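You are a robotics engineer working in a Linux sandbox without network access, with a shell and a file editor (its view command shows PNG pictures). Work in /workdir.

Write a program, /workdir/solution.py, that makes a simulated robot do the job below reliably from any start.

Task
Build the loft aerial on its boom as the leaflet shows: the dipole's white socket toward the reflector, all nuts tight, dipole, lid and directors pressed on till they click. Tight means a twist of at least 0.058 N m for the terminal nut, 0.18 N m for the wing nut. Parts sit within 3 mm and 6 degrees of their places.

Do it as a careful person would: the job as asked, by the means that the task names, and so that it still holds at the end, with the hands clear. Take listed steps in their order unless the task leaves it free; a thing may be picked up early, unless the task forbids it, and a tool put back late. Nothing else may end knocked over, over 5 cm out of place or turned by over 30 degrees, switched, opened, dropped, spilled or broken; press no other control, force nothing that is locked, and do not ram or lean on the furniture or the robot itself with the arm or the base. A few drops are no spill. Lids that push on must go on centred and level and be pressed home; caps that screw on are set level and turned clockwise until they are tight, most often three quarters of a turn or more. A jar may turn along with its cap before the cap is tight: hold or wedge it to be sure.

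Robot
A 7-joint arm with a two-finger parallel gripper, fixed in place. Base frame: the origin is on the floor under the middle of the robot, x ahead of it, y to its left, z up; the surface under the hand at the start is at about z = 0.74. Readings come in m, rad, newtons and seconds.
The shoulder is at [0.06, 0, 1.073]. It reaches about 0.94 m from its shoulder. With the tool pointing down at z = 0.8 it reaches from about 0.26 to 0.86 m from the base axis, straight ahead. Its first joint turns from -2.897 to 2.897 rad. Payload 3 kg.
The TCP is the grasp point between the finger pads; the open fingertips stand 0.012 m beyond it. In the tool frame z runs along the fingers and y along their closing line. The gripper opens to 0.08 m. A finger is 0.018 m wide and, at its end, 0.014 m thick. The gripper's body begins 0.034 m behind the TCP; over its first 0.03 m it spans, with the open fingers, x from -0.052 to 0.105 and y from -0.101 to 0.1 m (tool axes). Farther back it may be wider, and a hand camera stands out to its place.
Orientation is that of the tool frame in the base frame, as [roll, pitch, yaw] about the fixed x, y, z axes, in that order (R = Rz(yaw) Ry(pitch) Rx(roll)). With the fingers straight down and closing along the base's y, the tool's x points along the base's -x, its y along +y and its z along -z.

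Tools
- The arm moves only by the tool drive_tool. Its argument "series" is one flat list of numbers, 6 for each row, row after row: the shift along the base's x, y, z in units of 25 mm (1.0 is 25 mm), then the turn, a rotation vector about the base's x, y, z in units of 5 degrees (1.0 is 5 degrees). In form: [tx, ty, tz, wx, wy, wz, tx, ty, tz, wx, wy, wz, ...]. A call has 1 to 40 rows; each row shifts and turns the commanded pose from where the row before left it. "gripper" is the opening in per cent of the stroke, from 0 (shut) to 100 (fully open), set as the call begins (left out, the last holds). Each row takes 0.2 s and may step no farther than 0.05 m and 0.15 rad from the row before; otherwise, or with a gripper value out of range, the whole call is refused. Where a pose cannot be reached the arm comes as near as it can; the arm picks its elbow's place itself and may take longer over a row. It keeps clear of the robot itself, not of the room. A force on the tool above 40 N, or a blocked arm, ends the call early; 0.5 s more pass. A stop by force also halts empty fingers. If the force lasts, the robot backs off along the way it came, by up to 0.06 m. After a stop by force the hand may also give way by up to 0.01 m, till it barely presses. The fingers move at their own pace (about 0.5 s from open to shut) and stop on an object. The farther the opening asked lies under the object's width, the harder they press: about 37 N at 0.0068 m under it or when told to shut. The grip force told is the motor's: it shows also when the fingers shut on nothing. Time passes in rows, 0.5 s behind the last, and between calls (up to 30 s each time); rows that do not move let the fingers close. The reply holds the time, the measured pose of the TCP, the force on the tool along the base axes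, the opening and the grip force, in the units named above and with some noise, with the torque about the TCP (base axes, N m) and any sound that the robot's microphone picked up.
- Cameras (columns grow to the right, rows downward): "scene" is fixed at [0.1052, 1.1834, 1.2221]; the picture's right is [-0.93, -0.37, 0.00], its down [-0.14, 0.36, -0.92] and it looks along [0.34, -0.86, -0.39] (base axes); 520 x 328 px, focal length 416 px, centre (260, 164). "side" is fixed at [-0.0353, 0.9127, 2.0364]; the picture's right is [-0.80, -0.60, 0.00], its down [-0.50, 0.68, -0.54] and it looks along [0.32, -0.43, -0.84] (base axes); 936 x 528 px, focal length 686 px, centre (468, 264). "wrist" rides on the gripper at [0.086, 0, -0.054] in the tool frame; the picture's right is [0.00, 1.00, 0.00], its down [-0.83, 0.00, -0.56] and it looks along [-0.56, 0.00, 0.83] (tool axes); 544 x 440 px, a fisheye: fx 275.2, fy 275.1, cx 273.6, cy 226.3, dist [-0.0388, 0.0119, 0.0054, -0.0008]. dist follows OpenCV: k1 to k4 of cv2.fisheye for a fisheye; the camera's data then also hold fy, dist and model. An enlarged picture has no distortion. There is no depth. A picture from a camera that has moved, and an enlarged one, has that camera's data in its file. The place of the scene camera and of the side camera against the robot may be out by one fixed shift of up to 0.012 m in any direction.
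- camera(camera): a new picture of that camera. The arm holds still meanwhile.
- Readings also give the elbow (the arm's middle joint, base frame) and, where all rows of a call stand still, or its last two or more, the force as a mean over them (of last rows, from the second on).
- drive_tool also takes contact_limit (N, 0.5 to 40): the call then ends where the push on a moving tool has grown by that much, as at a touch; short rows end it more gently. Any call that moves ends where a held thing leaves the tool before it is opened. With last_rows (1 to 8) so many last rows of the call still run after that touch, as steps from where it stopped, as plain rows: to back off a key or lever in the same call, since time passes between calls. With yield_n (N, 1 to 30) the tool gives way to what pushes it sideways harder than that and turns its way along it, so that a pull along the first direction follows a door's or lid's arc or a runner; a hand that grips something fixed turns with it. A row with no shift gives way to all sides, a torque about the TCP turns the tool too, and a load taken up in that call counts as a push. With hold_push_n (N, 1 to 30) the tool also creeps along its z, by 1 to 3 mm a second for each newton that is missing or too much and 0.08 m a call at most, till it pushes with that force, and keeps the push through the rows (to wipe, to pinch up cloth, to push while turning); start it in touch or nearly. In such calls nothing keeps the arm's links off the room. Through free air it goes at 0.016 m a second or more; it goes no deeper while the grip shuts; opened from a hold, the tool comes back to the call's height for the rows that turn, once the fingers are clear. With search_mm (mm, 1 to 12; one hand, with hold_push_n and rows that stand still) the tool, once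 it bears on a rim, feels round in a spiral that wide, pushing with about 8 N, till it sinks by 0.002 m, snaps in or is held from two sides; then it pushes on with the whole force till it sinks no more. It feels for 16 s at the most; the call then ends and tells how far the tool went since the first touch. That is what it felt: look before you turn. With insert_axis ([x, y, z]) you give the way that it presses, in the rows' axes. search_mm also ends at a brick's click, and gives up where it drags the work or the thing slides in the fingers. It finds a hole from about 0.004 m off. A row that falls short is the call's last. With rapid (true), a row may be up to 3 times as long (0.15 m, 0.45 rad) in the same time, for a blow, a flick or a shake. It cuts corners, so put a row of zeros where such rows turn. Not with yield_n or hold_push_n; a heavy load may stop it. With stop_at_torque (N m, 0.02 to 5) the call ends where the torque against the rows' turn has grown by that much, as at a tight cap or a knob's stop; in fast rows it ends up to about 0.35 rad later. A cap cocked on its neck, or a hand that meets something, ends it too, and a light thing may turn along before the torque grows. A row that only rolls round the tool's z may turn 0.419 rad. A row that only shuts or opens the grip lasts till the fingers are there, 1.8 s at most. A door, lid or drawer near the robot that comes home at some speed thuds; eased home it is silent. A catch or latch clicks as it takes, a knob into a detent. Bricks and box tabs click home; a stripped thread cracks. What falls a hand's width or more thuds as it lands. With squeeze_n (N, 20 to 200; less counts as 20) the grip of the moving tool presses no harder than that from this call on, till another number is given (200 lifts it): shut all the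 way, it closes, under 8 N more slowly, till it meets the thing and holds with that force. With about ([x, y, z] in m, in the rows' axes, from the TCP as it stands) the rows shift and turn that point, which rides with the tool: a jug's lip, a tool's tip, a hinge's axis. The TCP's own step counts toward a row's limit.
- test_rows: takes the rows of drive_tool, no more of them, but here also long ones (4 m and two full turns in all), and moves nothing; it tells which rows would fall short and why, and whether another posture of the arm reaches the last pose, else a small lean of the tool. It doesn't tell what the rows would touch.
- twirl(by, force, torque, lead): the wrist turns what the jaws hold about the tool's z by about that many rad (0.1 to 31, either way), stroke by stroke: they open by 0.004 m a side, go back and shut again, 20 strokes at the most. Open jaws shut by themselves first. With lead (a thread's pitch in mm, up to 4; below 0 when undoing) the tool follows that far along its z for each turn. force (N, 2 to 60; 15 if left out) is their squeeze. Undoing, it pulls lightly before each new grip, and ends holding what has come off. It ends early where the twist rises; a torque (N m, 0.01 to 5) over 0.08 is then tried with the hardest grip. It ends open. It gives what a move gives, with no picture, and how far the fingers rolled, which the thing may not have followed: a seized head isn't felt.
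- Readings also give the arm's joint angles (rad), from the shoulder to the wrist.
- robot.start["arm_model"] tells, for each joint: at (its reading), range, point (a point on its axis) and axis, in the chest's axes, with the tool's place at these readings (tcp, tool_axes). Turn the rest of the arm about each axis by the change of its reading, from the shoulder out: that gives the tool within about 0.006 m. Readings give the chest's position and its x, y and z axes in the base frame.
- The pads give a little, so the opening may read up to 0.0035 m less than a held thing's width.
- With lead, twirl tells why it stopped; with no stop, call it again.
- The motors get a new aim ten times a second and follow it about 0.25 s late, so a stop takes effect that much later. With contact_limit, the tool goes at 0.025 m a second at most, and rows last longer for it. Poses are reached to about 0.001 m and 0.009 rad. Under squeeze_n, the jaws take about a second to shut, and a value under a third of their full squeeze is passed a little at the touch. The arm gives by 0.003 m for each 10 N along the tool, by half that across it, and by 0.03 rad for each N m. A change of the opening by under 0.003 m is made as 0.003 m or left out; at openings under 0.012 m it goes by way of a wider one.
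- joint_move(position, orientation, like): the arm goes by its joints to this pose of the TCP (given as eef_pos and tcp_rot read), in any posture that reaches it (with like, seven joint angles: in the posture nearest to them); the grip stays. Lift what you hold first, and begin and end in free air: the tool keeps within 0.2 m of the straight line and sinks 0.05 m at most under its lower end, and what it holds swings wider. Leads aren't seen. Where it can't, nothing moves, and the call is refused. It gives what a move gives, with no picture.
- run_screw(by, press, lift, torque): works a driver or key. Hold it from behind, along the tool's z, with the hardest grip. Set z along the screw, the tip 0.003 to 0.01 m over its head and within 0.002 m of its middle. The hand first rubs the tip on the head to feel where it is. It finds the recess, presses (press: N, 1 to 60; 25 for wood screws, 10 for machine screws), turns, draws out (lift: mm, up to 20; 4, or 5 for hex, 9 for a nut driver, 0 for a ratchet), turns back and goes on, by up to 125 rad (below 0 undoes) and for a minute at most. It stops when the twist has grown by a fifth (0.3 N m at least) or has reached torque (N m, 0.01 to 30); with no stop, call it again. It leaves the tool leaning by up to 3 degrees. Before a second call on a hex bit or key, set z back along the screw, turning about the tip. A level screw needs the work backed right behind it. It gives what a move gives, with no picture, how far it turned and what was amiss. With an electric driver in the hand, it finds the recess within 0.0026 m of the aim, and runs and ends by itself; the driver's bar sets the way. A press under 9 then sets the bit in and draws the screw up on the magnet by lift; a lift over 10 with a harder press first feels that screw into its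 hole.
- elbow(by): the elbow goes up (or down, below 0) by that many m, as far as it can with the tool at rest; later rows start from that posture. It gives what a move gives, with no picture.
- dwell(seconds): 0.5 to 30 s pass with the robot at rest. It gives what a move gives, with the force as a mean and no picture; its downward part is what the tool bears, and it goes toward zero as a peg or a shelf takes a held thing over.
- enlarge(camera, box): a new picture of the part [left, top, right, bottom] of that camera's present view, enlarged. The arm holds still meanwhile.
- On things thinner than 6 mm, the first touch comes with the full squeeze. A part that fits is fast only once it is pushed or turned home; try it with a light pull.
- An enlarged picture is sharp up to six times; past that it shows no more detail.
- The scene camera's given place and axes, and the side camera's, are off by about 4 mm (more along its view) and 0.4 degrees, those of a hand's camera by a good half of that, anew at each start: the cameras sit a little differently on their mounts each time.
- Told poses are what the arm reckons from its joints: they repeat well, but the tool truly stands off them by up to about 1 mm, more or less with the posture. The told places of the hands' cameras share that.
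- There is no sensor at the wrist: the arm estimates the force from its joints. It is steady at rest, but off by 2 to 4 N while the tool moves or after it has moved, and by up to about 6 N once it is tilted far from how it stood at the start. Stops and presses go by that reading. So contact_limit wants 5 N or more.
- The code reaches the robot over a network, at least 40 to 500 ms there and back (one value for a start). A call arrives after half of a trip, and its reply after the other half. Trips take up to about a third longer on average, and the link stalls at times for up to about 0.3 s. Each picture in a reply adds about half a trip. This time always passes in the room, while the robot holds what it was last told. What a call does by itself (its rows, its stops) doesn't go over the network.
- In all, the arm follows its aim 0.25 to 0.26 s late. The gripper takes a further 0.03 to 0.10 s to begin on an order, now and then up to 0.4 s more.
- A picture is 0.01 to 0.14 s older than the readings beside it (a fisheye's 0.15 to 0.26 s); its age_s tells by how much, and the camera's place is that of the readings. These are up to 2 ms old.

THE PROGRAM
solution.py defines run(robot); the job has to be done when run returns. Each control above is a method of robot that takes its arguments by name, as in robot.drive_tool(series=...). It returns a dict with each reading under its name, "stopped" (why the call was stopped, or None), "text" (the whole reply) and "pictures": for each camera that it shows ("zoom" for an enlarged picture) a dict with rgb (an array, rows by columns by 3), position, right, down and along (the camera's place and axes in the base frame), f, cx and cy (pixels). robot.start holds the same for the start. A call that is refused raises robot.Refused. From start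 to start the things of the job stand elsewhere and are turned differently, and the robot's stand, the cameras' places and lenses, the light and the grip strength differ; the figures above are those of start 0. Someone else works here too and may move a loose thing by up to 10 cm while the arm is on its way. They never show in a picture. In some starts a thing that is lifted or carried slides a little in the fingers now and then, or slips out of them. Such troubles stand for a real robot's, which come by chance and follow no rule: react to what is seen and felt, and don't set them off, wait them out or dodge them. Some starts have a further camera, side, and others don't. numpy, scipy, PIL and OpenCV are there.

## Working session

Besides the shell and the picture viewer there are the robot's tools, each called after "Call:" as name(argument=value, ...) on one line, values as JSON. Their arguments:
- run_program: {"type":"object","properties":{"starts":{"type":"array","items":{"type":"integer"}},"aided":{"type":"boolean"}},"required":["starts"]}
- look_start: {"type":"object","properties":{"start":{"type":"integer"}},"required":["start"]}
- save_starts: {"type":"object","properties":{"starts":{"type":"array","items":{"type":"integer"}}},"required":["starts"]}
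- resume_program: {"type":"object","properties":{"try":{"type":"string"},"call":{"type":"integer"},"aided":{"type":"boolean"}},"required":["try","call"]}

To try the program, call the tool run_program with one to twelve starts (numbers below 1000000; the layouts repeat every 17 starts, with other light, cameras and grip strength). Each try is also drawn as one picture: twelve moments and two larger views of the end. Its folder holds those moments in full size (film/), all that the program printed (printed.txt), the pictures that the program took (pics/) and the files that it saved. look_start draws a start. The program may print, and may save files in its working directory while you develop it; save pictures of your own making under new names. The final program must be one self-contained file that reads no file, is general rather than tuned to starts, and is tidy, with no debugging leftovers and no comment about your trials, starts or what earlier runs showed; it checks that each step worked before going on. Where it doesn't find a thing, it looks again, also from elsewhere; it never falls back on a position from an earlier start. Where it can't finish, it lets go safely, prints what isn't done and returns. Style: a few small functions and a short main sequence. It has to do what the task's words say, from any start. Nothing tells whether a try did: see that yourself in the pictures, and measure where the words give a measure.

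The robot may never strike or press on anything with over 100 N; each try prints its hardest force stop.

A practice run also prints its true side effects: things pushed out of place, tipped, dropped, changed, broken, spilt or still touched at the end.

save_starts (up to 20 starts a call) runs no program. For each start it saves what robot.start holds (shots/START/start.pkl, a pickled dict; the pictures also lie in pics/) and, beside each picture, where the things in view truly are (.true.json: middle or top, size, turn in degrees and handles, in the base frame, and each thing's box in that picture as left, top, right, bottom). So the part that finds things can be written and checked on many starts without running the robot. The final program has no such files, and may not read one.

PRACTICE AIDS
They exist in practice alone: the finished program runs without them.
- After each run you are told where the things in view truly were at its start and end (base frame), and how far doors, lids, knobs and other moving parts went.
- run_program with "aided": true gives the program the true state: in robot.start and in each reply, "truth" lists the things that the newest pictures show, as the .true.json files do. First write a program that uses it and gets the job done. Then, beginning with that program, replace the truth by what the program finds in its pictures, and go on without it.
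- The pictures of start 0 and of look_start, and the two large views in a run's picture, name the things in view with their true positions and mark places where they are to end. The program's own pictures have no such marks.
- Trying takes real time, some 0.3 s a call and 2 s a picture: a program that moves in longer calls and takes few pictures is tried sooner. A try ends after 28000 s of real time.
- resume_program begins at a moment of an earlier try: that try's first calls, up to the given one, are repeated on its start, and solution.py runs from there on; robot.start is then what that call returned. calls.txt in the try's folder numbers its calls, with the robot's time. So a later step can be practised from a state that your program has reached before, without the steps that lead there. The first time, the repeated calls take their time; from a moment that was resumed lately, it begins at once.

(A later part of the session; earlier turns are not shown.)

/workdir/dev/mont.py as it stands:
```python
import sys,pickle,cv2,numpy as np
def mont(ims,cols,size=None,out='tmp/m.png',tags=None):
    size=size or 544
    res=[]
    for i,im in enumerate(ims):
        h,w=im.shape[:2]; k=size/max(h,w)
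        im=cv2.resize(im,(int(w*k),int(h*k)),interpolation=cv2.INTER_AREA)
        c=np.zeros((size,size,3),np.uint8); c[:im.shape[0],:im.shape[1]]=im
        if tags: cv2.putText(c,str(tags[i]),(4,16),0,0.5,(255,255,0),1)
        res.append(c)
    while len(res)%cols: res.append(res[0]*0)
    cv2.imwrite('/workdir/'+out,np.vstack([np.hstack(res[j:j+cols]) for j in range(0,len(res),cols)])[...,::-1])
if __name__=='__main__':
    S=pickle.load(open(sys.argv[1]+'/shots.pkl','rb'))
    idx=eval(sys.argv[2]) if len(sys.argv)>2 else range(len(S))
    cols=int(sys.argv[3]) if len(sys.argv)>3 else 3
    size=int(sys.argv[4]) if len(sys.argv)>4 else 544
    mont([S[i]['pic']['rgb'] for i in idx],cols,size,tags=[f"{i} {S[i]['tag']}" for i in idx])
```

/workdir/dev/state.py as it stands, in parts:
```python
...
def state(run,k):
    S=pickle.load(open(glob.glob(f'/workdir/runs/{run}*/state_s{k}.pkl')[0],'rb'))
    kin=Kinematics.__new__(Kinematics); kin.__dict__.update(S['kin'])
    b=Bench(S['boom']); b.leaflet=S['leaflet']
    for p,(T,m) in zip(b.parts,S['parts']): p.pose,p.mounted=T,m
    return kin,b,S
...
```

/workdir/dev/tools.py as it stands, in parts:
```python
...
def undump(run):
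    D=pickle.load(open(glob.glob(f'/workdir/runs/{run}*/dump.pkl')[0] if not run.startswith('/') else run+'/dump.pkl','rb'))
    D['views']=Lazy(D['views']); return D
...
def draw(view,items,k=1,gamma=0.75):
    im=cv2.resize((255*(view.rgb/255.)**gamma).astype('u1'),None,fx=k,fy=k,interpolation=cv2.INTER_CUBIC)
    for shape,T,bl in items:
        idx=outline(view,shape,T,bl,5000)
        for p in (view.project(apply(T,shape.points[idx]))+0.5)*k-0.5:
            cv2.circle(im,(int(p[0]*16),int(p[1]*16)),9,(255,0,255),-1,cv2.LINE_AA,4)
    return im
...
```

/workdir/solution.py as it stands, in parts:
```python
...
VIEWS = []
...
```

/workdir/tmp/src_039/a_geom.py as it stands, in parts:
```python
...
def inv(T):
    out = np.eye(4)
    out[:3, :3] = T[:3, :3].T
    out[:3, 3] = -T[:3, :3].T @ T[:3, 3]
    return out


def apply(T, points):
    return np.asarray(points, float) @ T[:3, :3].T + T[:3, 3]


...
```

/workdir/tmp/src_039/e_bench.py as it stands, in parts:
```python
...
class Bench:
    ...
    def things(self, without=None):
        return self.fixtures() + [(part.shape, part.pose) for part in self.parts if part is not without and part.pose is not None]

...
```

```bash
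cd /workdir; cat src/h_handle.py
```

```text
# ---------------------------------------------------------------- looking for parts

SLANTS = ((0, -0.5, 1), (0.45, 0.3, 1), (-0.45, 0.3, 1))


def look_at(arm, bench, spot, reach, distance, side=Z, part=None):
    """A picture of a spot's surroundings, taken from a side given in the boom's axes."""
    room = bench.room()
    travel(arm, room, *viewpoint(arm, room, spot, distance, bench.table[:3, :3] @ side, bench.things(part)))
    return arm.look(spot, reach)


def find_leaflet(arm, bench):
    for side in ((0, -0.5, 1), (-0.4, -0.4, 1), (0.4, -0.4, 1), (0, -0.2, 1)):
        view = look_at(arm, bench, apply(bench.table, (0.2, 0.2, 0.08)), 0.33, 0.55, side)
        if (pose := spot_leaflet(view, bench)) is not None:
            return pose
    raise Trouble("the leaflet was not found")


def overhead_looks(bench):
    return [(apply(bench.table, (x, y, 0)), 0.24, 0.45, Z)
            for x, y in ((0.55, -0.05), (0.55, 0.17), (0.2, 0.12), (0.2, -0.07), (-0.15, -0.05), (-0.17, 0.17))]


def look_all_round(arm, bench, part, spot):
    """Looks for a part that may lie on or against other things, from all sides of a spot."""
    views = []
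    for side in (Z, *SLANTS):
        with contextlib.suppress(NoWay):
            views.append(look_at(arm, bench, np.r_[spot[:2], bench.boom[2, 3]], 0.17, 0.3, side, part))
    if len(views) > 1:
        find_in_space(views, bench, part, spot)
    log('ROUND', len(VIEWS) - 1, part.kind.name, 'LEANS' * part.leans, part.pose is not None and check(part.kind, part.pose))


def survey(arm, bench, wanted, near=None):
    """Looks for the wanted parts: round a spot, over the whole table from above, up on the boom,
    and over the whole table from the sides."""
    def scan(looks):
        for look in looks:
            if any(part.pose is None for part in wanted):
                with contextlib.suppress(NoWay):
                    notice(look_at(arm, bench, *look), bench)
                log('survey', len(VIEWS) - 1, 'missing', [part.kind.name for part in bench.missing()])

    spots = [] if near is None else [near]
    scan([(spot, 0.17, 0.33, side) for spot in spots for side in (Z, *SLANTS)] + overhead_looks(bench))
    for part, spot in itertools.product(wanted, spots + [apply(bench.boom, (x, 0, 0)) for x in (0.06, 0.33)]):
        if part.pose is None and part.tumbled:
            look_all_round(arm, bench, part, spot)
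    scan((apply(bench.table, (x, y, 0)), 0.17, 0.33, side)
         for side in SLANTS for x in (-0.25, -0.02, 0.2, 0.42, 0.65) for y in (-0.08, 0.14))
    for part in wanted:
        part.vain_searches += part.pose is None


def locate(arm, bench, part):
    """Measures a loose part from close by, and looks for it if it is not where it was."""
    kind, alike = part.kind, next(kinds for kinds in LOOK_ALIKES if part.kind in kinds)
    for side in (Z, *SLANTS, Z)[part.tumbled or kind is WING_NUT:]:
        if part.pose is None:
            survey(arm, bench, [part], part.last_spot)
        if part.pose is None:
            break
        if part.leans:
            return
        view = look_at(arm, bench, part.middle, kind.radius + 0.03, 0.17 + kind.radius, side, part)
        found = identify(view, bench, bench.things(part), alike, [kind] if part.tumbled else [], part.middle, 0.02)
        log('locate', len(VIEWS) - 1, kind.name, 'as', found.kind.name, found.sure, 'q', found.quality, 'sight', found.in_sight, 'edges', found.edges, 'moved', np.linalg.norm(apply(found.pose, found.kind.middle) - part.middle) * 1000, 'up', found.pose[2, 2], check(found.kind, found.pose))
        as_before = found.edges > 0.7 and gap(found.pose, part.pose)[0] < 6 * MM
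        good = found.kind is kind and (found.sure or as_before)
        if part.tumbled and not (good and found.edges > 0.75):
            look_all_round(arm, bench, part, part.middle)
        if part.leans:
            return
        if good:
            part.pose, part.glimpsed, part.tumbled = found.pose, False, part.tumbled and not upright(found.pose)
            return
        part.lose(part.middle)
        part.tumbled = True
        notice(view, bench)
    raise Trouble(f"the {kind.name} was not found")


def corners(part, pose):
    return apply(pose, box(*zip(part.shape.low, part.shape.high)))


# ---------------------------------------------------------------- taking and putting down

SLIDES = ([shift(z=z * MM) for z in (0, 4, 8, 12, 16)] + [shift(x=x * MM) for x in (-8, -4, 4, 8)]
          + [turn(Y, angle) for angle in (-12, -6, 6, 12)])


def holding(arm, grasp):
    """Whether the fingers press on something about as wide as the hold."""
    narrowest = 0.3 * MM if grasp.hold.rough else max(0.3 * MM, grasp.hold.width - 5.5 * MM)
    return narrowest < arm.opening < grasp.hold.width + 2 * MM and arm.reading["grip_force"] > 5


def in_hand(view, part, blockers):
    """The tool's pose in the frame of the part that it holds, as a view shows it, and the share of
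    the part's edges that bear this out. The part may have slid."""
    def fitted(slide):
        def pose(values):
            return view.tool @ slide @ nudge(values) @ inv(part.grasp.tool)

        spread = (1.0 * MM, 0.4 * MM, 0.8 * MM, 0.008, 0.01, 0.012)
        values, share = fit(lambda at: [(view, part.shape, pose(at), view.hand() + blockers)], spread, (1.5, 0.8, 0.4, 0.2))
        return inv(pose(values)) @ view.tool, share

    fits = [fitted(slide) for slide in SLIDES]
    held, share = max(fits, key=lambda found: found[1] + 0.1 * (found is fits[0]))
    log('in hand', len(VIEWS) - 1, part.kind.name, share, (inv(held) @ part.grasp.tool)[:3, 3] * 1000, np.degrees(rotvec(inv(held) @ part.grasp.tool)), check(part.kind, view.tool @ inv(held)), [round(f[1], 2) for f in fits] if fits[0][1] < max(f[1] for f in fits) - 0.03 else '')
    return held, share


def approach(arm, bench, part, station, opening):
    """Brings the hand to just above a part, looks at the part once more unless it is hidden from
    there, and corrects the station by what it sees."""
    bench.in_work, others = part, bench.things(part)
    part.failures.append(station.tool)
    arm.grip(opening)
    travel(arm, bench.room(), station.empty[-1], station.posture)
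    view = arm.look(corners(part, part.pose), 0.006)
    if in_view(view, part, others) > 0.5:
        pose, share = refine(view, part.kind, part.pose, others, 2.0, 1.5)
        log('standoff', len(VIEWS) - 1, share, (pose - part.pose)[:3, 3] * 1000, gap(pose, part.pose)[1], check(part.kind, pose))
        if share < 0.42:
            raise Trouble(f"the {part.kind.name} is not where it was")
        change = pose @ inv(part.pose)
        station.follow(np.r_[(change @ station.tool - station.tool)[:2, 3], 0, rotvec(change)[2]])
        part.pose = pose


def level_wings(arm, bench, part, station):
    """Presses both wings of a wing nut down, so that it lies level on their tips."""
    log('LEVEL')
    approach(arm, bench, part, station, 0.017)
    if arm.move(*station.empty[-2::-1], contact_limit=8):
        arm.move(shift(z=-1.5 * MM) @ station.tool, step=0.001, contact_limit=5)
    log('pressed', (arm.tool - station.tool)[:3, 3] * 1000)
    arm.move(*station.empty, contact_limit=12)
    part.pose = on_wing_tips(bench.table, part.pose)


def take(arm, bench, part, grasp, source):
    """Grips a part and lifts it."""
    approach(arm, bench, part, source, grasp.opening)
    kind, pose = part.kind, part.pose
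    if arm.move(*source.empty[-2::-1], contact_limit=8):
        arm.settle(source.tool, contact_limit=8)
    if gap(arm.tool, source.tool)[0] > 2.5 * MM:
        arm.move(*source.empty[1:], contact_limit=12)
        raise Bump(f"the fingers were stopped short of the {kind.name}")
    if not arm.grip(0, squeeze_n=60):
        arm.move(shift(z=MM) @ arm.aim)
        arm.grip(0)
    grasp.tool = inv(pose) @ arm.tool
    log('gripped', arm.opening * 1000, grasp.hold.width * 1000, (arm.tool - source.tool)[:3, 3] * 1000)
    if not holding(arm, grasp):
        let_go(arm, part, grasp, source, pose)
        raise Trouble(f"the grip on the {kind.name} missed")
    part.grasp, part.source = grasp, source
    if not arm.move(*source.laden, step=0.01, contact_limit=12) or not holding(arm, grasp):
        raise Trouble(f"the {kind.name} did not come up with the hand")


def let_go(arm, part, grasp, station, pose):
    arm.grip(grasp.opening)
    part.pose, part.grasp = pose, None
    back = inv(station.tool) @ arm.tool
    arm.move(*(T @ back for T in station.empty[1:]), contact_limit=12)


def carry(arm, bench, part, goal, posture):
    """Takes a part that has just been lifted away from the table's edge, and then to a goal."""
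    room, load = bench.room(part), (part.shape, inv(part.grasp.tool))
    inward = off_the_edge(arm.kinematics, room, part.source, [(hand_shape(round(arm.opening / MM)), np.eye(4)), load])
    if inward is part.source.laden[-1] or arm.move(inward, step=0.02):
        travel(arm, room, goal, posture, [load])
    if arm.reading["stopped"] or not holding(arm, part.grasp):
        raise Trouble(f"the {part.kind.name} has left the fingers")


def lower(arm, station):
    """Lowers what the hand holds to a station at the table, and tells how far short of it it stopped."""
    if arm.move(*station.laden[-2::-1], contact_limit=8):
        arm.move(station.tool, step=0.002, contact_limit=6)
    log('down', (arm.tool - station.tool)[:3, 3] * 1000)
    return gap(arm.tool, station.tool)[0]


def slid_onto_table(arm, bench, part):
    """Whether the camera shows the held part standing on the table, lower in the fingers than it was."""
    view = arm.look(corners(part, arm.tool @ inv(part.grasp.tool)), 0.02)
    held, share = in_hand(view, part, bench.things(part))
    return share > 0.5 and bench.room(part).over_table(part.shape, arm.tool @ inv(held)) < 5 * MM


def prepare(arm, bench, part):
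    """Makes one move toward the part's standing upright where it can be taken for mounting."""
    if station := plan_levelling(arm.kinematics, bench.room(part), part):
        return level_wings(arm, bench, part, station)
    moved, plan = plan_progress(arm.kinematics, bench, part)
    if moved is not part:
        locate(arm, bench, moved)
        plan = plan_preparation(arm.kinematics, bench, moved, part)
    if not plan:
        part.failures.clear()
        raise Trouble(f"the hand cannot get at the {part.kind.name}")
    grasp, source, target, settled = plan
    log('PREP', moved.kind.name, 'hold', 'rough' if grasp.hold.rough else moved.kind.holds.index(grasp.hold), 'twist', grasp.hold.twist, 'margin', grasp.margin, 'lean', np.degrees(np.arcsin(-source.tool[2, 0])), np.degrees(np.arcsin(-target.tool[2, 0])), 'to', apply(inv(bench.table), settled[:3, 3])[:2], 'tilt', np.degrees(np.arccos(np.clip([moved.pose[2, 2], settled[2, 2]], -1, 1))).round())
    take(arm, bench, moved, grasp, source)
    carry(arm, bench, moved, target.laden[-1], target.posture)
    early = bool(lower(arm, target) > (max(0.025, moved.kind.radius) if moved.leans or grasp.hold.rough else 0.005))
    if early and not slid_onto_table(arm, bench, moved):
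        raise Bump(f"the {moved.kind.name} touched down early")
    let_go(arm, moved, grasp, target, settled)
    moved.failures.clear()
    moved.tumbled, moved.leans, moved.glimpsed = moved.tumbled or early or grasp.hold.rough, False, True
    if moved is not part:
        locate(arm, bench, moved)


def withdraw(arm):
    """Sets down whatever the hand still holds, right where it is, and takes the hand clear of the work."""
    if arm.opening > 0.3 * MM and arm.reading["grip_force"] > 5:
        arm.move(shift(z=TABLE_Z - arm.aim[2, 3]) @ arm.aim, step=0.01, contact_limit=6)
        arm.grip(arm.opening + 0.008)
    arm.move(raised(arm.aim, TABLE_Z + 0.25), contact_limit=15)


def put_back(arm, bench, part):
    """Returns the held part to where it was taken or, if there is no way there, sets it down on the spot."""
    for _ in range(3):
        with contextlib.suppress(Trouble):
            arm.move(raised(arm.aim, min(arm.aim[2, 3] + 0.04, bench.boom[2, 3] + 0.08)), contact_limit=15)
            travel(arm, bench.room(part), part.source.laden[-1], part.source.posture, [(part.shape, inv(part.grasp.tool))])
            lower(arm, part.source)
            return let_go(arm, part, part.grasp, part.source, part.pose)
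    return withdraw(arm)


def recover(arm, bench, bumped):
    """Gets the hand free and empty after trouble, and looks for the part that was in work; after a
    bump, at all the others too."""
    part = bench.in_work
    if part.grasp and arm.opening > 0.3 * MM:
        put_back(arm, bench, part)
    if part.pose is not None:
        part.lose(np.r_[arm.tool[:2, 3], bench.table[2, 3]] if part.grasp else part.middle)
    part.tumbled = True
    arm.move(shift(z=0.04) @ arm.aim, contact_limit=15)
    for look in overhead_looks(bench) * bumped:
        notice(look_at(arm, bench, *look), bench)
    survey(arm, bench, [other for other in bench.missing() if other is part or not other.vain_searches], part.last_spot)
```

```bash
cd /workdir; cat src/i_mount.py src/j_main.py
```

```text
# ---------------------------------------------------------------- mounting

def seat_offset(view, bench, part):
    """How far sideways the boom and what is on it appear from where they are reckoned to be."""
    fixed = [(BOOM, bench.boom)] + [(other.shape, other.pose) for other in bench.parts if other.mounted]
    front = view.hand() + [(part.shape, view.tool @ inv(part.grasp.tool))]

    def scene(values):
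        things = [(shape, shift(*values) @ T) for shape, T in fixed]
        return [(view, *thing, front + [other for other in things if other is not thing]) for thing in things]

    values, share = fit(scene, (1.0 * MM, 1.0 * MM, 0.8 * MM), (1.5, 0.8, 0.4, 0.2))
    log('seat', share, values @ view.tool[:3, :3] * 1000)
    return shift(*values[:2])


def line_up(arm, bench, part, seat, posture):
    """Carries the part to above its seat, measures both there and lines them up. Returns the seat's pose."""
    room = bench.room(part)
    clear = next((z for z in np.arange(0.01, 0.08, 0.002) if room.around(part.shape, shift(z=z) @ seat) > 0.006), 0.08)
    carry(arm, bench, part, shift(z=clear + 0.01) @ seat @ part.grasp.tool, posture)
    stretch = [seat[:3, 3] + 0.055 * s * bench.boom[:3, 0] for s in SIDES]
    body = np.clip(corners(part, arm.tool @ inv(part.grasp.tool)), seat[:3, 3] - 0.06, seat[:3, 3] + 0.09)
    view = arm.look(np.vstack([stretch, body]), 0.004)
    held, share = in_hand(view, part, bench.things(part))
    distance, angle = gap(held, part.grasp.tool)
    if share < 0.45 or distance > 4.5 * MM or angle > 3:
        raise Trouble(f"the {part.kind.name} has shifted in the fingers")
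    part.grasp.tool = held
    seat = seat_offset(view, bench, part) @ seat
    for z in sorted({clear - 0.003, min(clear - 0.003, 0.015)}, reverse=True):
        if not arm.settle(shift(z=z) @ seat @ held, inv(held)[:3, 3], contact_limit=8):
            break
    return seat


def height(arm, part, seat):
    log('   where', (inv(seat) @ arm.tool @ inv(part.grasp.tool))[:3, 3] * 1000)
    return (arm.tool @ inv(part.grasp.tool) - seat)[2, 3]


def feel_in(arm, push):
    arm.drive([], rest=5, hold_push_n=push, search_mm=3)


def lower_home(arm, part, seat):
    """Lets a part down over its studs."""
    for _ in range(5):
        arm.move(shift(z=-height(arm, part, seat) - 3 * MM) @ arm.aim, step=0.003, contact_limit=6)
        if height(arm, part, seat) < 5.5 * MM:
            return
        feel_in(arm, 10)
    raise Trouble(f"the {part.kind.name} does not go over its stud")


def press_on(arm, part, seat):
    """Presses a part on till it clicks or, with no click heard, withstands a light pull."""
    snaps = arm.snaps
    for push in (25, 30, 30):
        feel_in(arm, push)
        left = height(arm, part, seat)
        if left < 8 * MM and arm.snaps > snaps:
            return
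        if left < 2.5 * MM and not arm.move(shift(z=0.008) @ arm.aim, step=0.001, contact_limit=8):
            return
    raise Trouble(f"the {part.kind.name} did not click")


def set_on_thread(arm, part, seat):
    feel_in(arm, 6)
    if not 2.5 * MM < height(arm, part, seat) < 9.6 * MM:
        raise Trouble(f"the {part.kind.name} missed its stud")


def rolled(T, degrees, step):
    return [T @ turn(Z, angle) for angle in np.linspace(0, degrees, int(abs(degrees) / step) + 2)[1:]]


def stroke(arm, end):
    """Rolls the hand on to an end pose. True if the nut stops it twice at the same place."""
    def left():
        return (heading(arm.aim[:3, 0]) - heading(end[:3, 0]) + 60) % 360 - 60

    stopped_at = np.inf
    while not arm.drive(rolled(end @ turn(Z, -left()), left(), 5.5), stop_at_torque=0.45):
        log('   torque stop at', left())
        gained, stopped_at = stopped_at - left(), left()
        arm.drive(rolled(arm.aim, -12, 5))
        if gained < 12:
            return True
    return False


def screw_on_wing_nut(arm, part, seat):
    """Starts the nut in the grip, then turns it by its wings with half-open fingers, stroke by stroke."""
    set_on_thread(arm, part, seat)
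    arm.drive(rolled(arm.aim, min(200, np.degrees(arm.kinematics.high[6] - 0.35 - arm.joints[6])), 12), hold_push_n=4)
    end = pointing_down(apply(seat, (0, 0, 0.019)), heading(-arm.tool[:3, 0]))
    arm.grip(0.02)
    part.grasp, part.pose, back = None, seat, 180
    for count in range(24):
        above = shift(z=0.022) @ end
        left = (heading(arm.aim[:3, 0]) - heading(end[:3, 0]) + 60) % 360 - 60
        arm.drive(between(arm.aim, above @ turn(Z, -left), 0.012) + rolled(above @ turn(Z, -left), left - back, 22))
        if not arm.move(end @ turn(Z, -back), step=0.01, contact_limit=8):
            back = 40 + (back - 100) % 180
        elif stroke(arm, end):
            log('   tight after', count + 1)
            return
        else:
            back = 220
    raise Trouble("the wing nut did not come tight")


def screw_on_terminal_nut(arm, part, seat):
    """Twirls the nut down till the twist stops it twice at the same place or, with the fingers
    slipping at the end of its thread, three times running."""
    set_on_thread(arm, part, seat)
    part.grasp, part.pose, turned, stops = None, seat, 0.0, 0
    for _ in range(9):
        reading = arm.call("twirl", by=20, force=20, torque=0.08, lead=0.65 * (turned < 42))
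        roll = abs(float(re.search(r"fingers rolled: (\S+)", reading["text"])[1]))
        turned, stops = turned + roll, (stops + 1) * ("twist" in (reading["stopped"] or ""))
        if (stops and roll < 0.3) or (stops > 2 and turned > 42):
            arm.call("twirl", by=0.5, force=20, torque=0.11)
            return
    raise Trouble("the terminal nut did not come tight")


FASTENERS = {REFLECTOR: lower_home, BOARD: lower_home, WING_NUT: screw_on_wing_nut, TERMINAL_NUT: screw_on_terminal_nut}


def release(arm, bench, part):
    """Opens the fingers as far as there is room, if they are still shut, and lifts the hand."""
    if part.grasp:
        width, room = round(part.grasp.hold.width / MM), bench.room(part)
        openings = [w for w in (width + 12, width + 8) if w <= 80 and room.around(hand_shape(w), arm.tool) > 1.5 * MM]
        arm.grip((openings + [width + 4])[0] * MM)
    part.grasp, above = None, shift(z=0.045) @ arm.aim
    if not any(arm.move(above, step=0.01, contact_limit=12) for _ in range(3)):
        raise Trouble(f"the fingers are caught on the {part.kind.name}")


def seated(view, bench, part):
    """Whether the view shows the part on its seat."""
    kind, blockers = part.kind, view.hand() + bench.things(part)
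    spread = (1.5 * MM,) * 3 + (0.02, 0.02, 1.0 if kind is WING_NUT else 0.02)
    values, share = fit(lambda at: [(view, part.shape, about_middle(kind, part.pose, at), blockers)], spread, (1.5, 0.8, 0.4, 0.3))
    log('seated', len(VIEWS) - 1, kind.name, share, values[:3] * 1000, np.degrees(values[3:]), check(kind, part.pose))
    return share > 0.5 and np.linalg.norm(values[:3]) < 3 * MM and np.linalg.norm(values[3:5]) < np.radians(4)


def inspect(arm, bench, part):
    """Makes sure of a mounted part from where the hand is, or else from other sides."""
    if not seated(arm.look(corners(part, part.pose)), bench, part):
        views = (look_at(arm, bench, part.middle, part.kind.radius + 0.01, 0.15 + part.kind.radius, side, part)
                 for side in ((0.4, -0.7, 1), (0.7, 0.3, 1), Z))
        if not any(seated(view, bench, part) for view in views):
            raise Trouble(f"the {part.kind.name} is not on its seat")


def mount(arm, bench, part, grasp, source, seat, posture):
    log('MOUNT', part.kind.name, 'hold', part.kind.holds.index(grasp.hold), 'margin', grasp.margin, 'q7', posture[6])
    take(arm, bench, part, grasp, source)
    seat = line_up(arm, bench, part, seat, posture)
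    FASTENERS.get(part.kind, press_on)(arm, part, seat)
    release(arm, bench, part)
    part.pose, part.mounted = bench.seat(part), True
    if part.kind is WING_NUT:
        part.pose = part.pose @ turn(Z, heading(arm.tool[:3, 0]) - heading(bench.boom[:3, 0]) + 30)
    inspect(arm, bench, part)


# ---------------------------------------------------------------- the job

def advance(arm, bench, part):
    """Mounts the part if it stands ready, else makes one move toward that."""
    locate(arm, bench, part)
    room = bench.room(part)
    for margin in () if part.leans else MARGINS:
        if plan := plan_mount(arm.kinematics, bench, room, part, part.pose, margin):
            return mount(arm, bench, part, *plan)
    return prepare(arm, bench, part)


def rescue(arm, bench, part):
    """Moves a part out of the way of what is yet to be mounted."""
    locate(arm, bench, part)
    if not stays_in_reach(arm.kinematics, bench, part):
        prepare(arm, bench, part)


def attempt(action, arm, bench, part):
    bench.in_work = part
    try:
        action(arm, bench, part)
    except Trouble as trouble:
        print(f"Starting again: {trouble}.")
        log('TROUBLE', trouble)
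        for _ in range(3):
            with contextlib.suppress(Trouble):
                return recover(arm, bench, isinstance(trouble, Bump))


def do_step(arm, bench, part):
    for later in bench.parts[bench.parts.index(part) + 1:]:
        for _ in range(4):
            if later.pose is not None and (later.glimpsed or not stays_in_reach(arm.kinematics, bench, later)):
                attempt(rescue, arm, bench, later)
    for _ in range(20):
        attempt(advance, arm, bench, part)
        if part.mounted:
            return
        if part.vain_searches > 2:
            break
    raise Trouble(f"the {part.kind.name} could not be mounted")


def look_round(arm):
    """Finds the boom, the leaflet and the parts."""
    bench = Bench(find_boom(arm))
    calibrate(arm, bench)
    bench.leaflet = find_leaflet(arm, bench)
    survey(arm, bench, bench.parts)
    return bench


def run(robot):
    arm, done = Arm(robot), 0
    try:
        bench = look_round(arm)
        for part in bench.parts:
            do_step(arm, bench, part)
            done += 1
        print("The aerial is built.")
    except Trouble as trouble:
        print(f"Stopped: {trouble}. Not mounted: {', '.join(kind.name for kind, _ in STEPS[done:])}.")
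    with contextlib.suppress(Trouble):
        withdraw(arm)
```

```bash
cd /workdir; cat > dev/final.sh <<'EOF'
#!/bin/bash
# final.sh : builds the tidy solution.py (no log lines)
cd /workdir
cat src/[a-y]_*.py | grep -vE '^\s*(if .*: )?log\(' > solution.py
python3 -m py_compile solution.py && wc -l solution.py
grep -nE '\blog\(|check\(|VIEWS' solution.py | grep -v 'np.log'
python3 -m pyflakes solution.py 2>/dev/null
EOF
chmod +x dev/final.sh; dev/final.sh; cat dev/brief.sh; cat dev/tools.py; cat dev/state.py; ls runs | tail -15
```

```text
1945 solution.py
#!/bin/bash
# brief.sh RUN : the log without calls, numbers shortened
grep -v '^   >' /workdir/runs/*$1*/log.txt | grep -vE "   try|   hyp|   roll|SWING|STATE" | sed -E 's/([0-9]\.[0-9]{2})[0-9]+/\1/g; s/ director//g; s/terminal nut/tnut/g; s/matching //g; s/true d //' | cut -c1-${2:-170}
import sys,pickle,glob,json,time
sys.path.insert(0,'/workdir/dev')
from mont import mont
for _f in sorted(glob.glob('/workdir/src/[a-y]_*.py')): exec(compile(open(_f).read(),_f,'exec'))
np.set_printoptions(precision=4,suppress=True,linewidth=160)
def toolpose(p,r):
    T=shift(*p); T[:3,:3]=Rotation.from_euler('xyz',r).as_matrix(); return T
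def load(run):
    S=pickle.load(open(f'/workdir/runs/{run}/shots.pkl','rb'))
    V=[]
    for s in S:
        v=View(s['pic'],toolpose(s['pos'],s['rot']),s.get('w',0.08)); v.tag=s['tag']; v.truth=s.get('truth'); V.append(v)
    return V
def mkview(s):
    T=s['told']
    v=View(dict(rgb=cv2.imdecode(s['rgb'],1),f=s['f'],cx=s['centre'][0]+.5,cy=s['centre'][1]+.5,position=T[:3,3],right=T[:3,0],down=T[:3,1],along=T[:3,2]),s['tool'],s['opening'],s.get('tc'))
    v.camera=s['camera']; v.tag=s['tag']; return v
class Lazy:
    def __init__(s,raw): s.raw=raw; s.c={}
    def __len__(s): return len(s.raw)
    def __getitem__(s,i):
        if isinstance(i,slice): return [s[k] for k in range(*i.indices(len(s)))]
        if i not in s.c: s.c[i]=mkview(s.raw[i])
        return s.c[i]
def undump(run):
    D=pickle.load(open(glob.glob(f'/workdir/runs/{run}*/dump.pkl')[0] if not run.startswith('/') else run+'/dump.pkl','rb'))
    D['views']=Lazy(D['views']); return D
def truth(n):
    d={}
    for f in glob.glob(f'/workdir/shots/{n%17}/pics/*.true.json'):
        for x in json.load(open(f))['things']: d[(x['name'],tuple(x['centre']))]=x
    return list(d.values())
def draw(view,items,k=1,gamma=0.75):
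    im=cv2.resize((255*(view.rgb/255.)**gamma).astype('u1'),None,fx=k,fy=k,interpolation=cv2.INTER_CUBIC)
    for shape,T,bl in items:
        idx=outline(view,shape,T,bl,5000)
        for p in (view.project(apply(T,shape.points[idx]))+0.5)*k-0.5:
            cv2.circle(im,(int(p[0]*16),int(p[1]*16)),9,(255,0,255),-1,cv2.LINE_AA,4)
    return im
def data(n):
    D=undump(f'01[0-2]_start{n}'); D['boom'],C=pickle.load(open(f'/workdir/tmp/cal{n}.pkl','rb'))
    tc=np.median([mkview(s).middle_colour for s in D['views'].raw[D['n0']:D['n0']+6]],0)
    for s in D['views'].raw: s['camera']=s['told']@C; s['tc']=tc
    return D

KIND={'long director':LONG,'medium director':MEDIUM,'short director':SHORT,'matching board':BOARD,'terminal nut':TERMINAL_NUT,'wing nut':WING_NUT,'junction lid':LID,'folded dipole':DIPOLE,'reflector screen':REFLECTOR,'aerial leaflet':SHEET}
def err(kind,T,x):
    d=(apply(T,kind.middle)-x['centre'])*1000
    tilt=np.degrees(np.arccos(np.clip(T[2,2],-1,1)))
    return d,tilt
LOGGED=[]
def log(*a): LOGGED.append(a)
def check(*a): return ''
exec(open('/workdir/dev/tools.py').read())
class FakeArm:
    pass
def state(run,k):
    S=pickle.load(open(glob.glob(f'/workdir/runs/{run}*/state_s{k}.pkl')[0],'rb'))
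    kin=Kinematics.__new__(Kinematics); kin.__dict__.update(S['kin'])
    b=Bench(S['boom']); b.leaflet=S['leaflet']
    for p,(T,m) in zip(b.parts,S['parts']): p.pose,p.mounted=T,m
    return kin,b,S
def plot(b,extra=(),k=700):
    im=np.full((int(0.75*k),int(1.4*k),3),255,'u1')
    P=lambda p:(np.c_[p[:,0]+0.5,0.5-p[:,1]]*k)
    for (s,T),c in [(t,(60,60,60)) for t in b.things()[:1]]+[(t,(200,200,200)) for t in b.things()[1:2]]+[(t,(30,30,220)) for t in b.things()[2:]]+[(t,(220,30,30)) for t in extra]:
        for so in s.solids: cv2.polylines(im,[cv2.convexHull(P(apply(inv(b.table)@T,so)).astype('i4'))],True,c)
    r=P(apply(inv(b.table),[(0.06,0,0)]))[0].astype(int)
    for R in (0.8,0.9): cv2.circle(im,tuple(r.tolist()),int(R*k),(0,160,0))
    return im
038_start254
038_start255
038_start256
039_start257
039_start258
039_start259
039_start260
039_start262
039_start265
039_start266
039_start267
039_start270
039_start271
039_start272
039_start273
```

```bash
cd /workdir; grep -v '^   >' runs/039_start260/log.txt | sed -n '1,400p' | cut -c1-220 | awk '/STEP 5/{f=1} f' | head -70
```

```text
==== STEP 5 terminal nut t 1292.0
   hyp [('ter', 90, 0, 2.4, 0.95, 0.87, 1.1), ('ter', 90, 0, 2.1, 0.79, 0.6, 0.2)]
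locate 80 terminal nut as terminal nut True q 0.9459 sight 0.999 edges 0.8729 moved 2.1878 up 0.0 [true d [0.4, 0.2, 0.5] tilt 90 yaw 103.0 vs 102.8]
PREP terminal nut hold 6 twist 0.0 margin 0.007 lean 30.0 -48.0 to [-0.185, -0.095] tilt [90.0, 0.0]
standoff 81 0.956 [0.2817, -1.0353, 0.0] 0.0436 [true d [0.7, -0.8, 0.5] tilt 90 yaw 103.0 vs 102.8]
gripped 12.7 14.0 [0.0598, 0.2376, 0.4815]
down [0.119, 0.0959, 0.5192]
   hyp []
locate 82 terminal nut as yellow director False q -0.5 sight 0.0018 edges 0.0 moved 71.9452 up 1.0 [true d [-688.7, 390.9, 0.7] tilt 0 yaw 29.0 vs 20.0]
   hyp []
   try yellow director False -0.9867 0.1315 0.0 [-0.1843, -0.0983]
survey 83 missing ['terminal nut']
   hyp []
   try yellow director False -0.6516 0.8563 0.0 [-0.1862, -0.1017]
survey 84 missing ['terminal nut']
   hyp [('ter', 0, 0, 1.3, 0.71, 0.83, 0.1), ('ter', 90, 0, 1.8, 0.63, 0.71, 0.1), ('ter', 90, 0, 1.8, 0.63, 0.56, 0.0)]
   try terminal nut True 0.7105 0.9986 0.8333 [-0.1853, -0.0954]
found terminal nut 0.7105 0.9986 0.8333 [true d [-0.3, 0.2, 0.5] tilt 0 yaw 99.0 vs 0.1]
survey 85 missing []
   hyp []
locate 86 terminal nut as yellow director False q 0.0 sight 0.0 edges 0.0 moved 64.1469 up 1.0 [true d [-688.0, 403.3, 0.7] tilt 0 yaw 29.0 vs 27.5]
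   space terminal nut 0.76 4 1.7 20.0 [true d [0.5, -0.7, 2.4] tilt 0 yaw 99.0 vs 53.7]
   space terminal nut 0.78 6 1.9 20.0 [true d [-1.0, -2.1, 3.6] tilt 0 yaw 99.0 vs 37.9]
   space terminal nut 0.75 4 1.6 20.0 [true d [-1.5, -2.2, 3.3] tilt 0 yaw 99.0 vs 9.5]
   space terminal nut 0.69 -1 0.8 20.0 [true d [-1.0, -2.0, 2.5] tilt 0 yaw 99.0 vs 58.7]
   space terminal nut 0.66 -3 -0.0 20.0 [true d [-1.4, -1.5, 1.7] tilt 0 yaw 99.0 vs 42.7]
   space terminal nut 0.71 1 0.3 20.0 [true d [-0.9, -1.5, 1.9] tilt 0 yaw 99.0 vs 16.9]
   space terminal nut 0.7 0 -0.2 20.0 [true d [-1.8, -1.6, 1.6] tilt 0 yaw 99.0 vs 41.0]
   space terminal nut 0.72 2 1.3 20.0 [true d [-1.6, -2.2, 3.0] tilt 0 yaw 99.0 vs 108.6]
   space terminal nut 0.77 5 1.4 20.0 [true d [1.1, -1.8, 3.2] tilt 0 yaw 99.0 vs 4.1]
   space terminal nut 0.73 2 0.6 20.0 [true d [-1.0, -1.6, 2.2] tilt 0 yaw 99.0 vs 13.1]
   space terminal nut 0.73 2 -0.6 20.0 [true d [-0.6, -2.2, 1.1] tilt 0 yaw 99.0 vs 69.6]
   space terminal nut 0.79 6 2.4 20.0 [true d [0.4, -0.9, 3.1] tilt 0 yaw 99.0 vs 127.0]
   space terminal nut 0.7 0 -0.3 20.0 [true d [-0.5, -2.8, 1.3] tilt 0 yaw 99.0 vs -121.3]
   space terminal nut 0.6 -7 -0.1 20.0 [true d [-1.9, -2.0, 1.9] tilt 0 yaw 99.0 vs 54.9]
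   space terminal nut 0.65 -4 -1.0 20.0 [true d [-1.5, -3.1, 0.9] tilt 0 yaw 99.0 vs 112.3]
   space terminal nut 0.68 -1 0.2 20.0 [true d [-1.8, -1.3, 2.3] tilt 0 yaw 99.0 vs 38.2]
   space terminal nut 0.62 -5 -0.4 20.0 [true d [-0.3, -3.6, 1.8] tilt 0 yaw 99.0 vs 97.6]
   space terminal nut 0.63 -5 -1.3 20.0 [true d [0.2, -0.1, 1.4] tilt 0 yaw 99.0 vs 9.5]
   space terminal nut 0.73 2 1.9 20.0 [true d [-0.6, -3.0, 3.1] tilt 0 yaw 99.0 vs -76.7]
   space terminal nut 0.66 -3 2.1 20.0 [true d [-0.4, -2.0, 2.2] tilt 0 yaw 99.0 vs 156.0]
ROUND 90 terminal nut LEANS [true d [-1.0, -2.1, 3.6] tilt 0 yaw 99.0 vs 37.9]
PREP terminal nut hold 3 twist 0.0 margin 0.007 lean 0.0 30.0 to [-0.1832, -0.0873] tilt [31.0, 61.0]
standoff 91 0.2391 [0.5018, -0.6133, 0.0] 0.4134 [true d [-66.5, 30.3, 3.6] tilt 0 yaw 99.0 vs 37.5]
TROUBLE the terminal nut is not where it was
survey 92 missing ['terminal nut']
   hyp []
   try yellow director False -0.5964 0.9983 0.0 [-0.1169, -0.0763]
survey 93 missing ['terminal nut']
   hyp [('ter', 0, 0, 1.6, 0.77, 0.82, 0.1), ('ter', 90, 0, 2.1, 0.68, 0.64, 0.1), ('ter', 90, 0, 2.1, 0.67, 0.64, 0.1)]
   try terminal nut True 0.7709 0.9988 0.8214 [-0.1154, -0.0715]
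found terminal nut 0.7709 0.9988 0.8214 [true d [-0.1, -0.6, 0.5] tilt 0 yaw 99.0 vs 20.1]
survey 94 missing []
   hyp []
locate 95 terminal nut as yellow director False q 0.0 sight 0.0 edges 0.0 moved 63.6994 up 1.0 [true d [-618.5, 366.1, 0.7] tilt 0 yaw 29.0 vs 42.5]
   space terminal nut 0.73 2 1.6 20.0 [true d [-0.5, -1.4, 3.4] tilt 0 yaw 99.0 vs 46.6]
   space terminal nut 0.73 2 0.9 20.0 [true d [-0.5, -1.8, 2.6] tilt 0 yaw 99.0 vs 45.0]
   space terminal nut 0.68 -1 2.5 20.0 [true d [-0.6, -0.8, 4.3] tilt 0 yaw 99.0 vs 31.7]
   space terminal nut 0.66 -3 1.9 20.0 [true d [-0.6, -1.8, 3.7] tilt 0 yaw 99.0 vs 25.3]
   space terminal nut 0.67 -2 1.1 20.0 [true d [-0.4, -0.8, 2.9] tilt 0 yaw 99.0 vs -78.3]
   space terminal nut 0.79 6 2.3 20.0 [true d [1.1, -0.5, 3.2] tilt 0 yaw 99.0 vs -134.2]
   space terminal nut 0.68 -1 0.1 20.0 [true d [-0.6, -1.3, 1.3] tilt 0 yaw 99.0 vs 58.6]
   space terminal nut 0.68 -2 3.4 20.0 [true d [-0.6, -0.5, 5.1] tilt 0 yaw 99.0 vs 30.3]
   space terminal nut 0.76 4 2.5 20.0 [true d [1.1, -0.7, 3.3] tilt 0 yaw 99.0 vs 152.0]
   space terminal nut 0.65 -4 -1.1 20.0 [true d [-0.1, -1.9, 0.6] tilt 0 yaw 99.0 vs -114.9]
   space terminal nut 0.61 -7 1.7 20.0 [true d [-0.2, -2.0, 3.4] tilt 0 yaw 99.0 vs 6.4]
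   space terminal nut 0.56 -10 -0.2 20.0 [true d [-0.2, -2.3, 1.7] tilt 0 yaw 99.0 vs 130.1]
   space terminal nut 0.6 -7 -0.0 20.0 [true d [-1.8, -0.3, 1.5] tilt 0 yaw 99.0 vs 31.2]
   space terminal nut 0.57 -10 1.5 20.0 [true d [0.1, -2.1, 3.5] tilt 0 yaw 99.0 vs 141.7]
   space terminal nut 0.57 -10 3.7 20.0 [true d [-0.6, -0.8, 3.6] tilt 0 yaw 99.0 vs -101.5]
```

```bash
cd /workdir; cat > tmp/a.py <<'EOF'
exec(open('/workdir/dev/state.py').read())
D=undump('039_start260'); V=D['views']
kin,b,S=state('039_start260',5)
ims=[]
for i in (82,86,95,103,85,94):
    v=V[i]; print(i, v.rgb.shape, apply(inv(b.table),v.eye), apply(inv(b.table),v.tool[:3,3]), v.opening, v.f, v.centre)
    ims.append(draw(v,[(s,T,[]) for s,T in b.things()]))
mont(ims,3,500)
EOF
python3 tmp/a.py
```

```text
82 (544, 544, 3) [-0.1835 -0.0949  0.1907] [-0.2234 -0.1339  0.1075] 0.0267 1092.4 [283.2 477.9]
86 (544, 544, 3) [-0.1885 -0.1584  0.1787] [-0.1914 -0.1806  0.0811] 0.0267 1091.4 [282.9 482.4]
95 (544, 544, 3) [-0.118  -0.1355  0.1794] [-0.1215 -0.1578  0.0818] 0.0267 1091.4 [269.7 481.9]
103 (544, 544, 3) [-0.1942 -0.1967  0.1595] [-0.185  -0.1043  0.1218] 0.026 1091.4 [269.7 481.9]
85 (544, 544, 3) [-0.1113 -0.0614  0.3294] [-0.1788 -0.0923  0.2621] 0.0267 376.9 [274.1 379.6]
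94 (544, 544, 3) [-0.015  -0.0195  0.2856] [-0.0997 -0.0578  0.248 ] 0.0267 374.2 [272.8 381.1]
```

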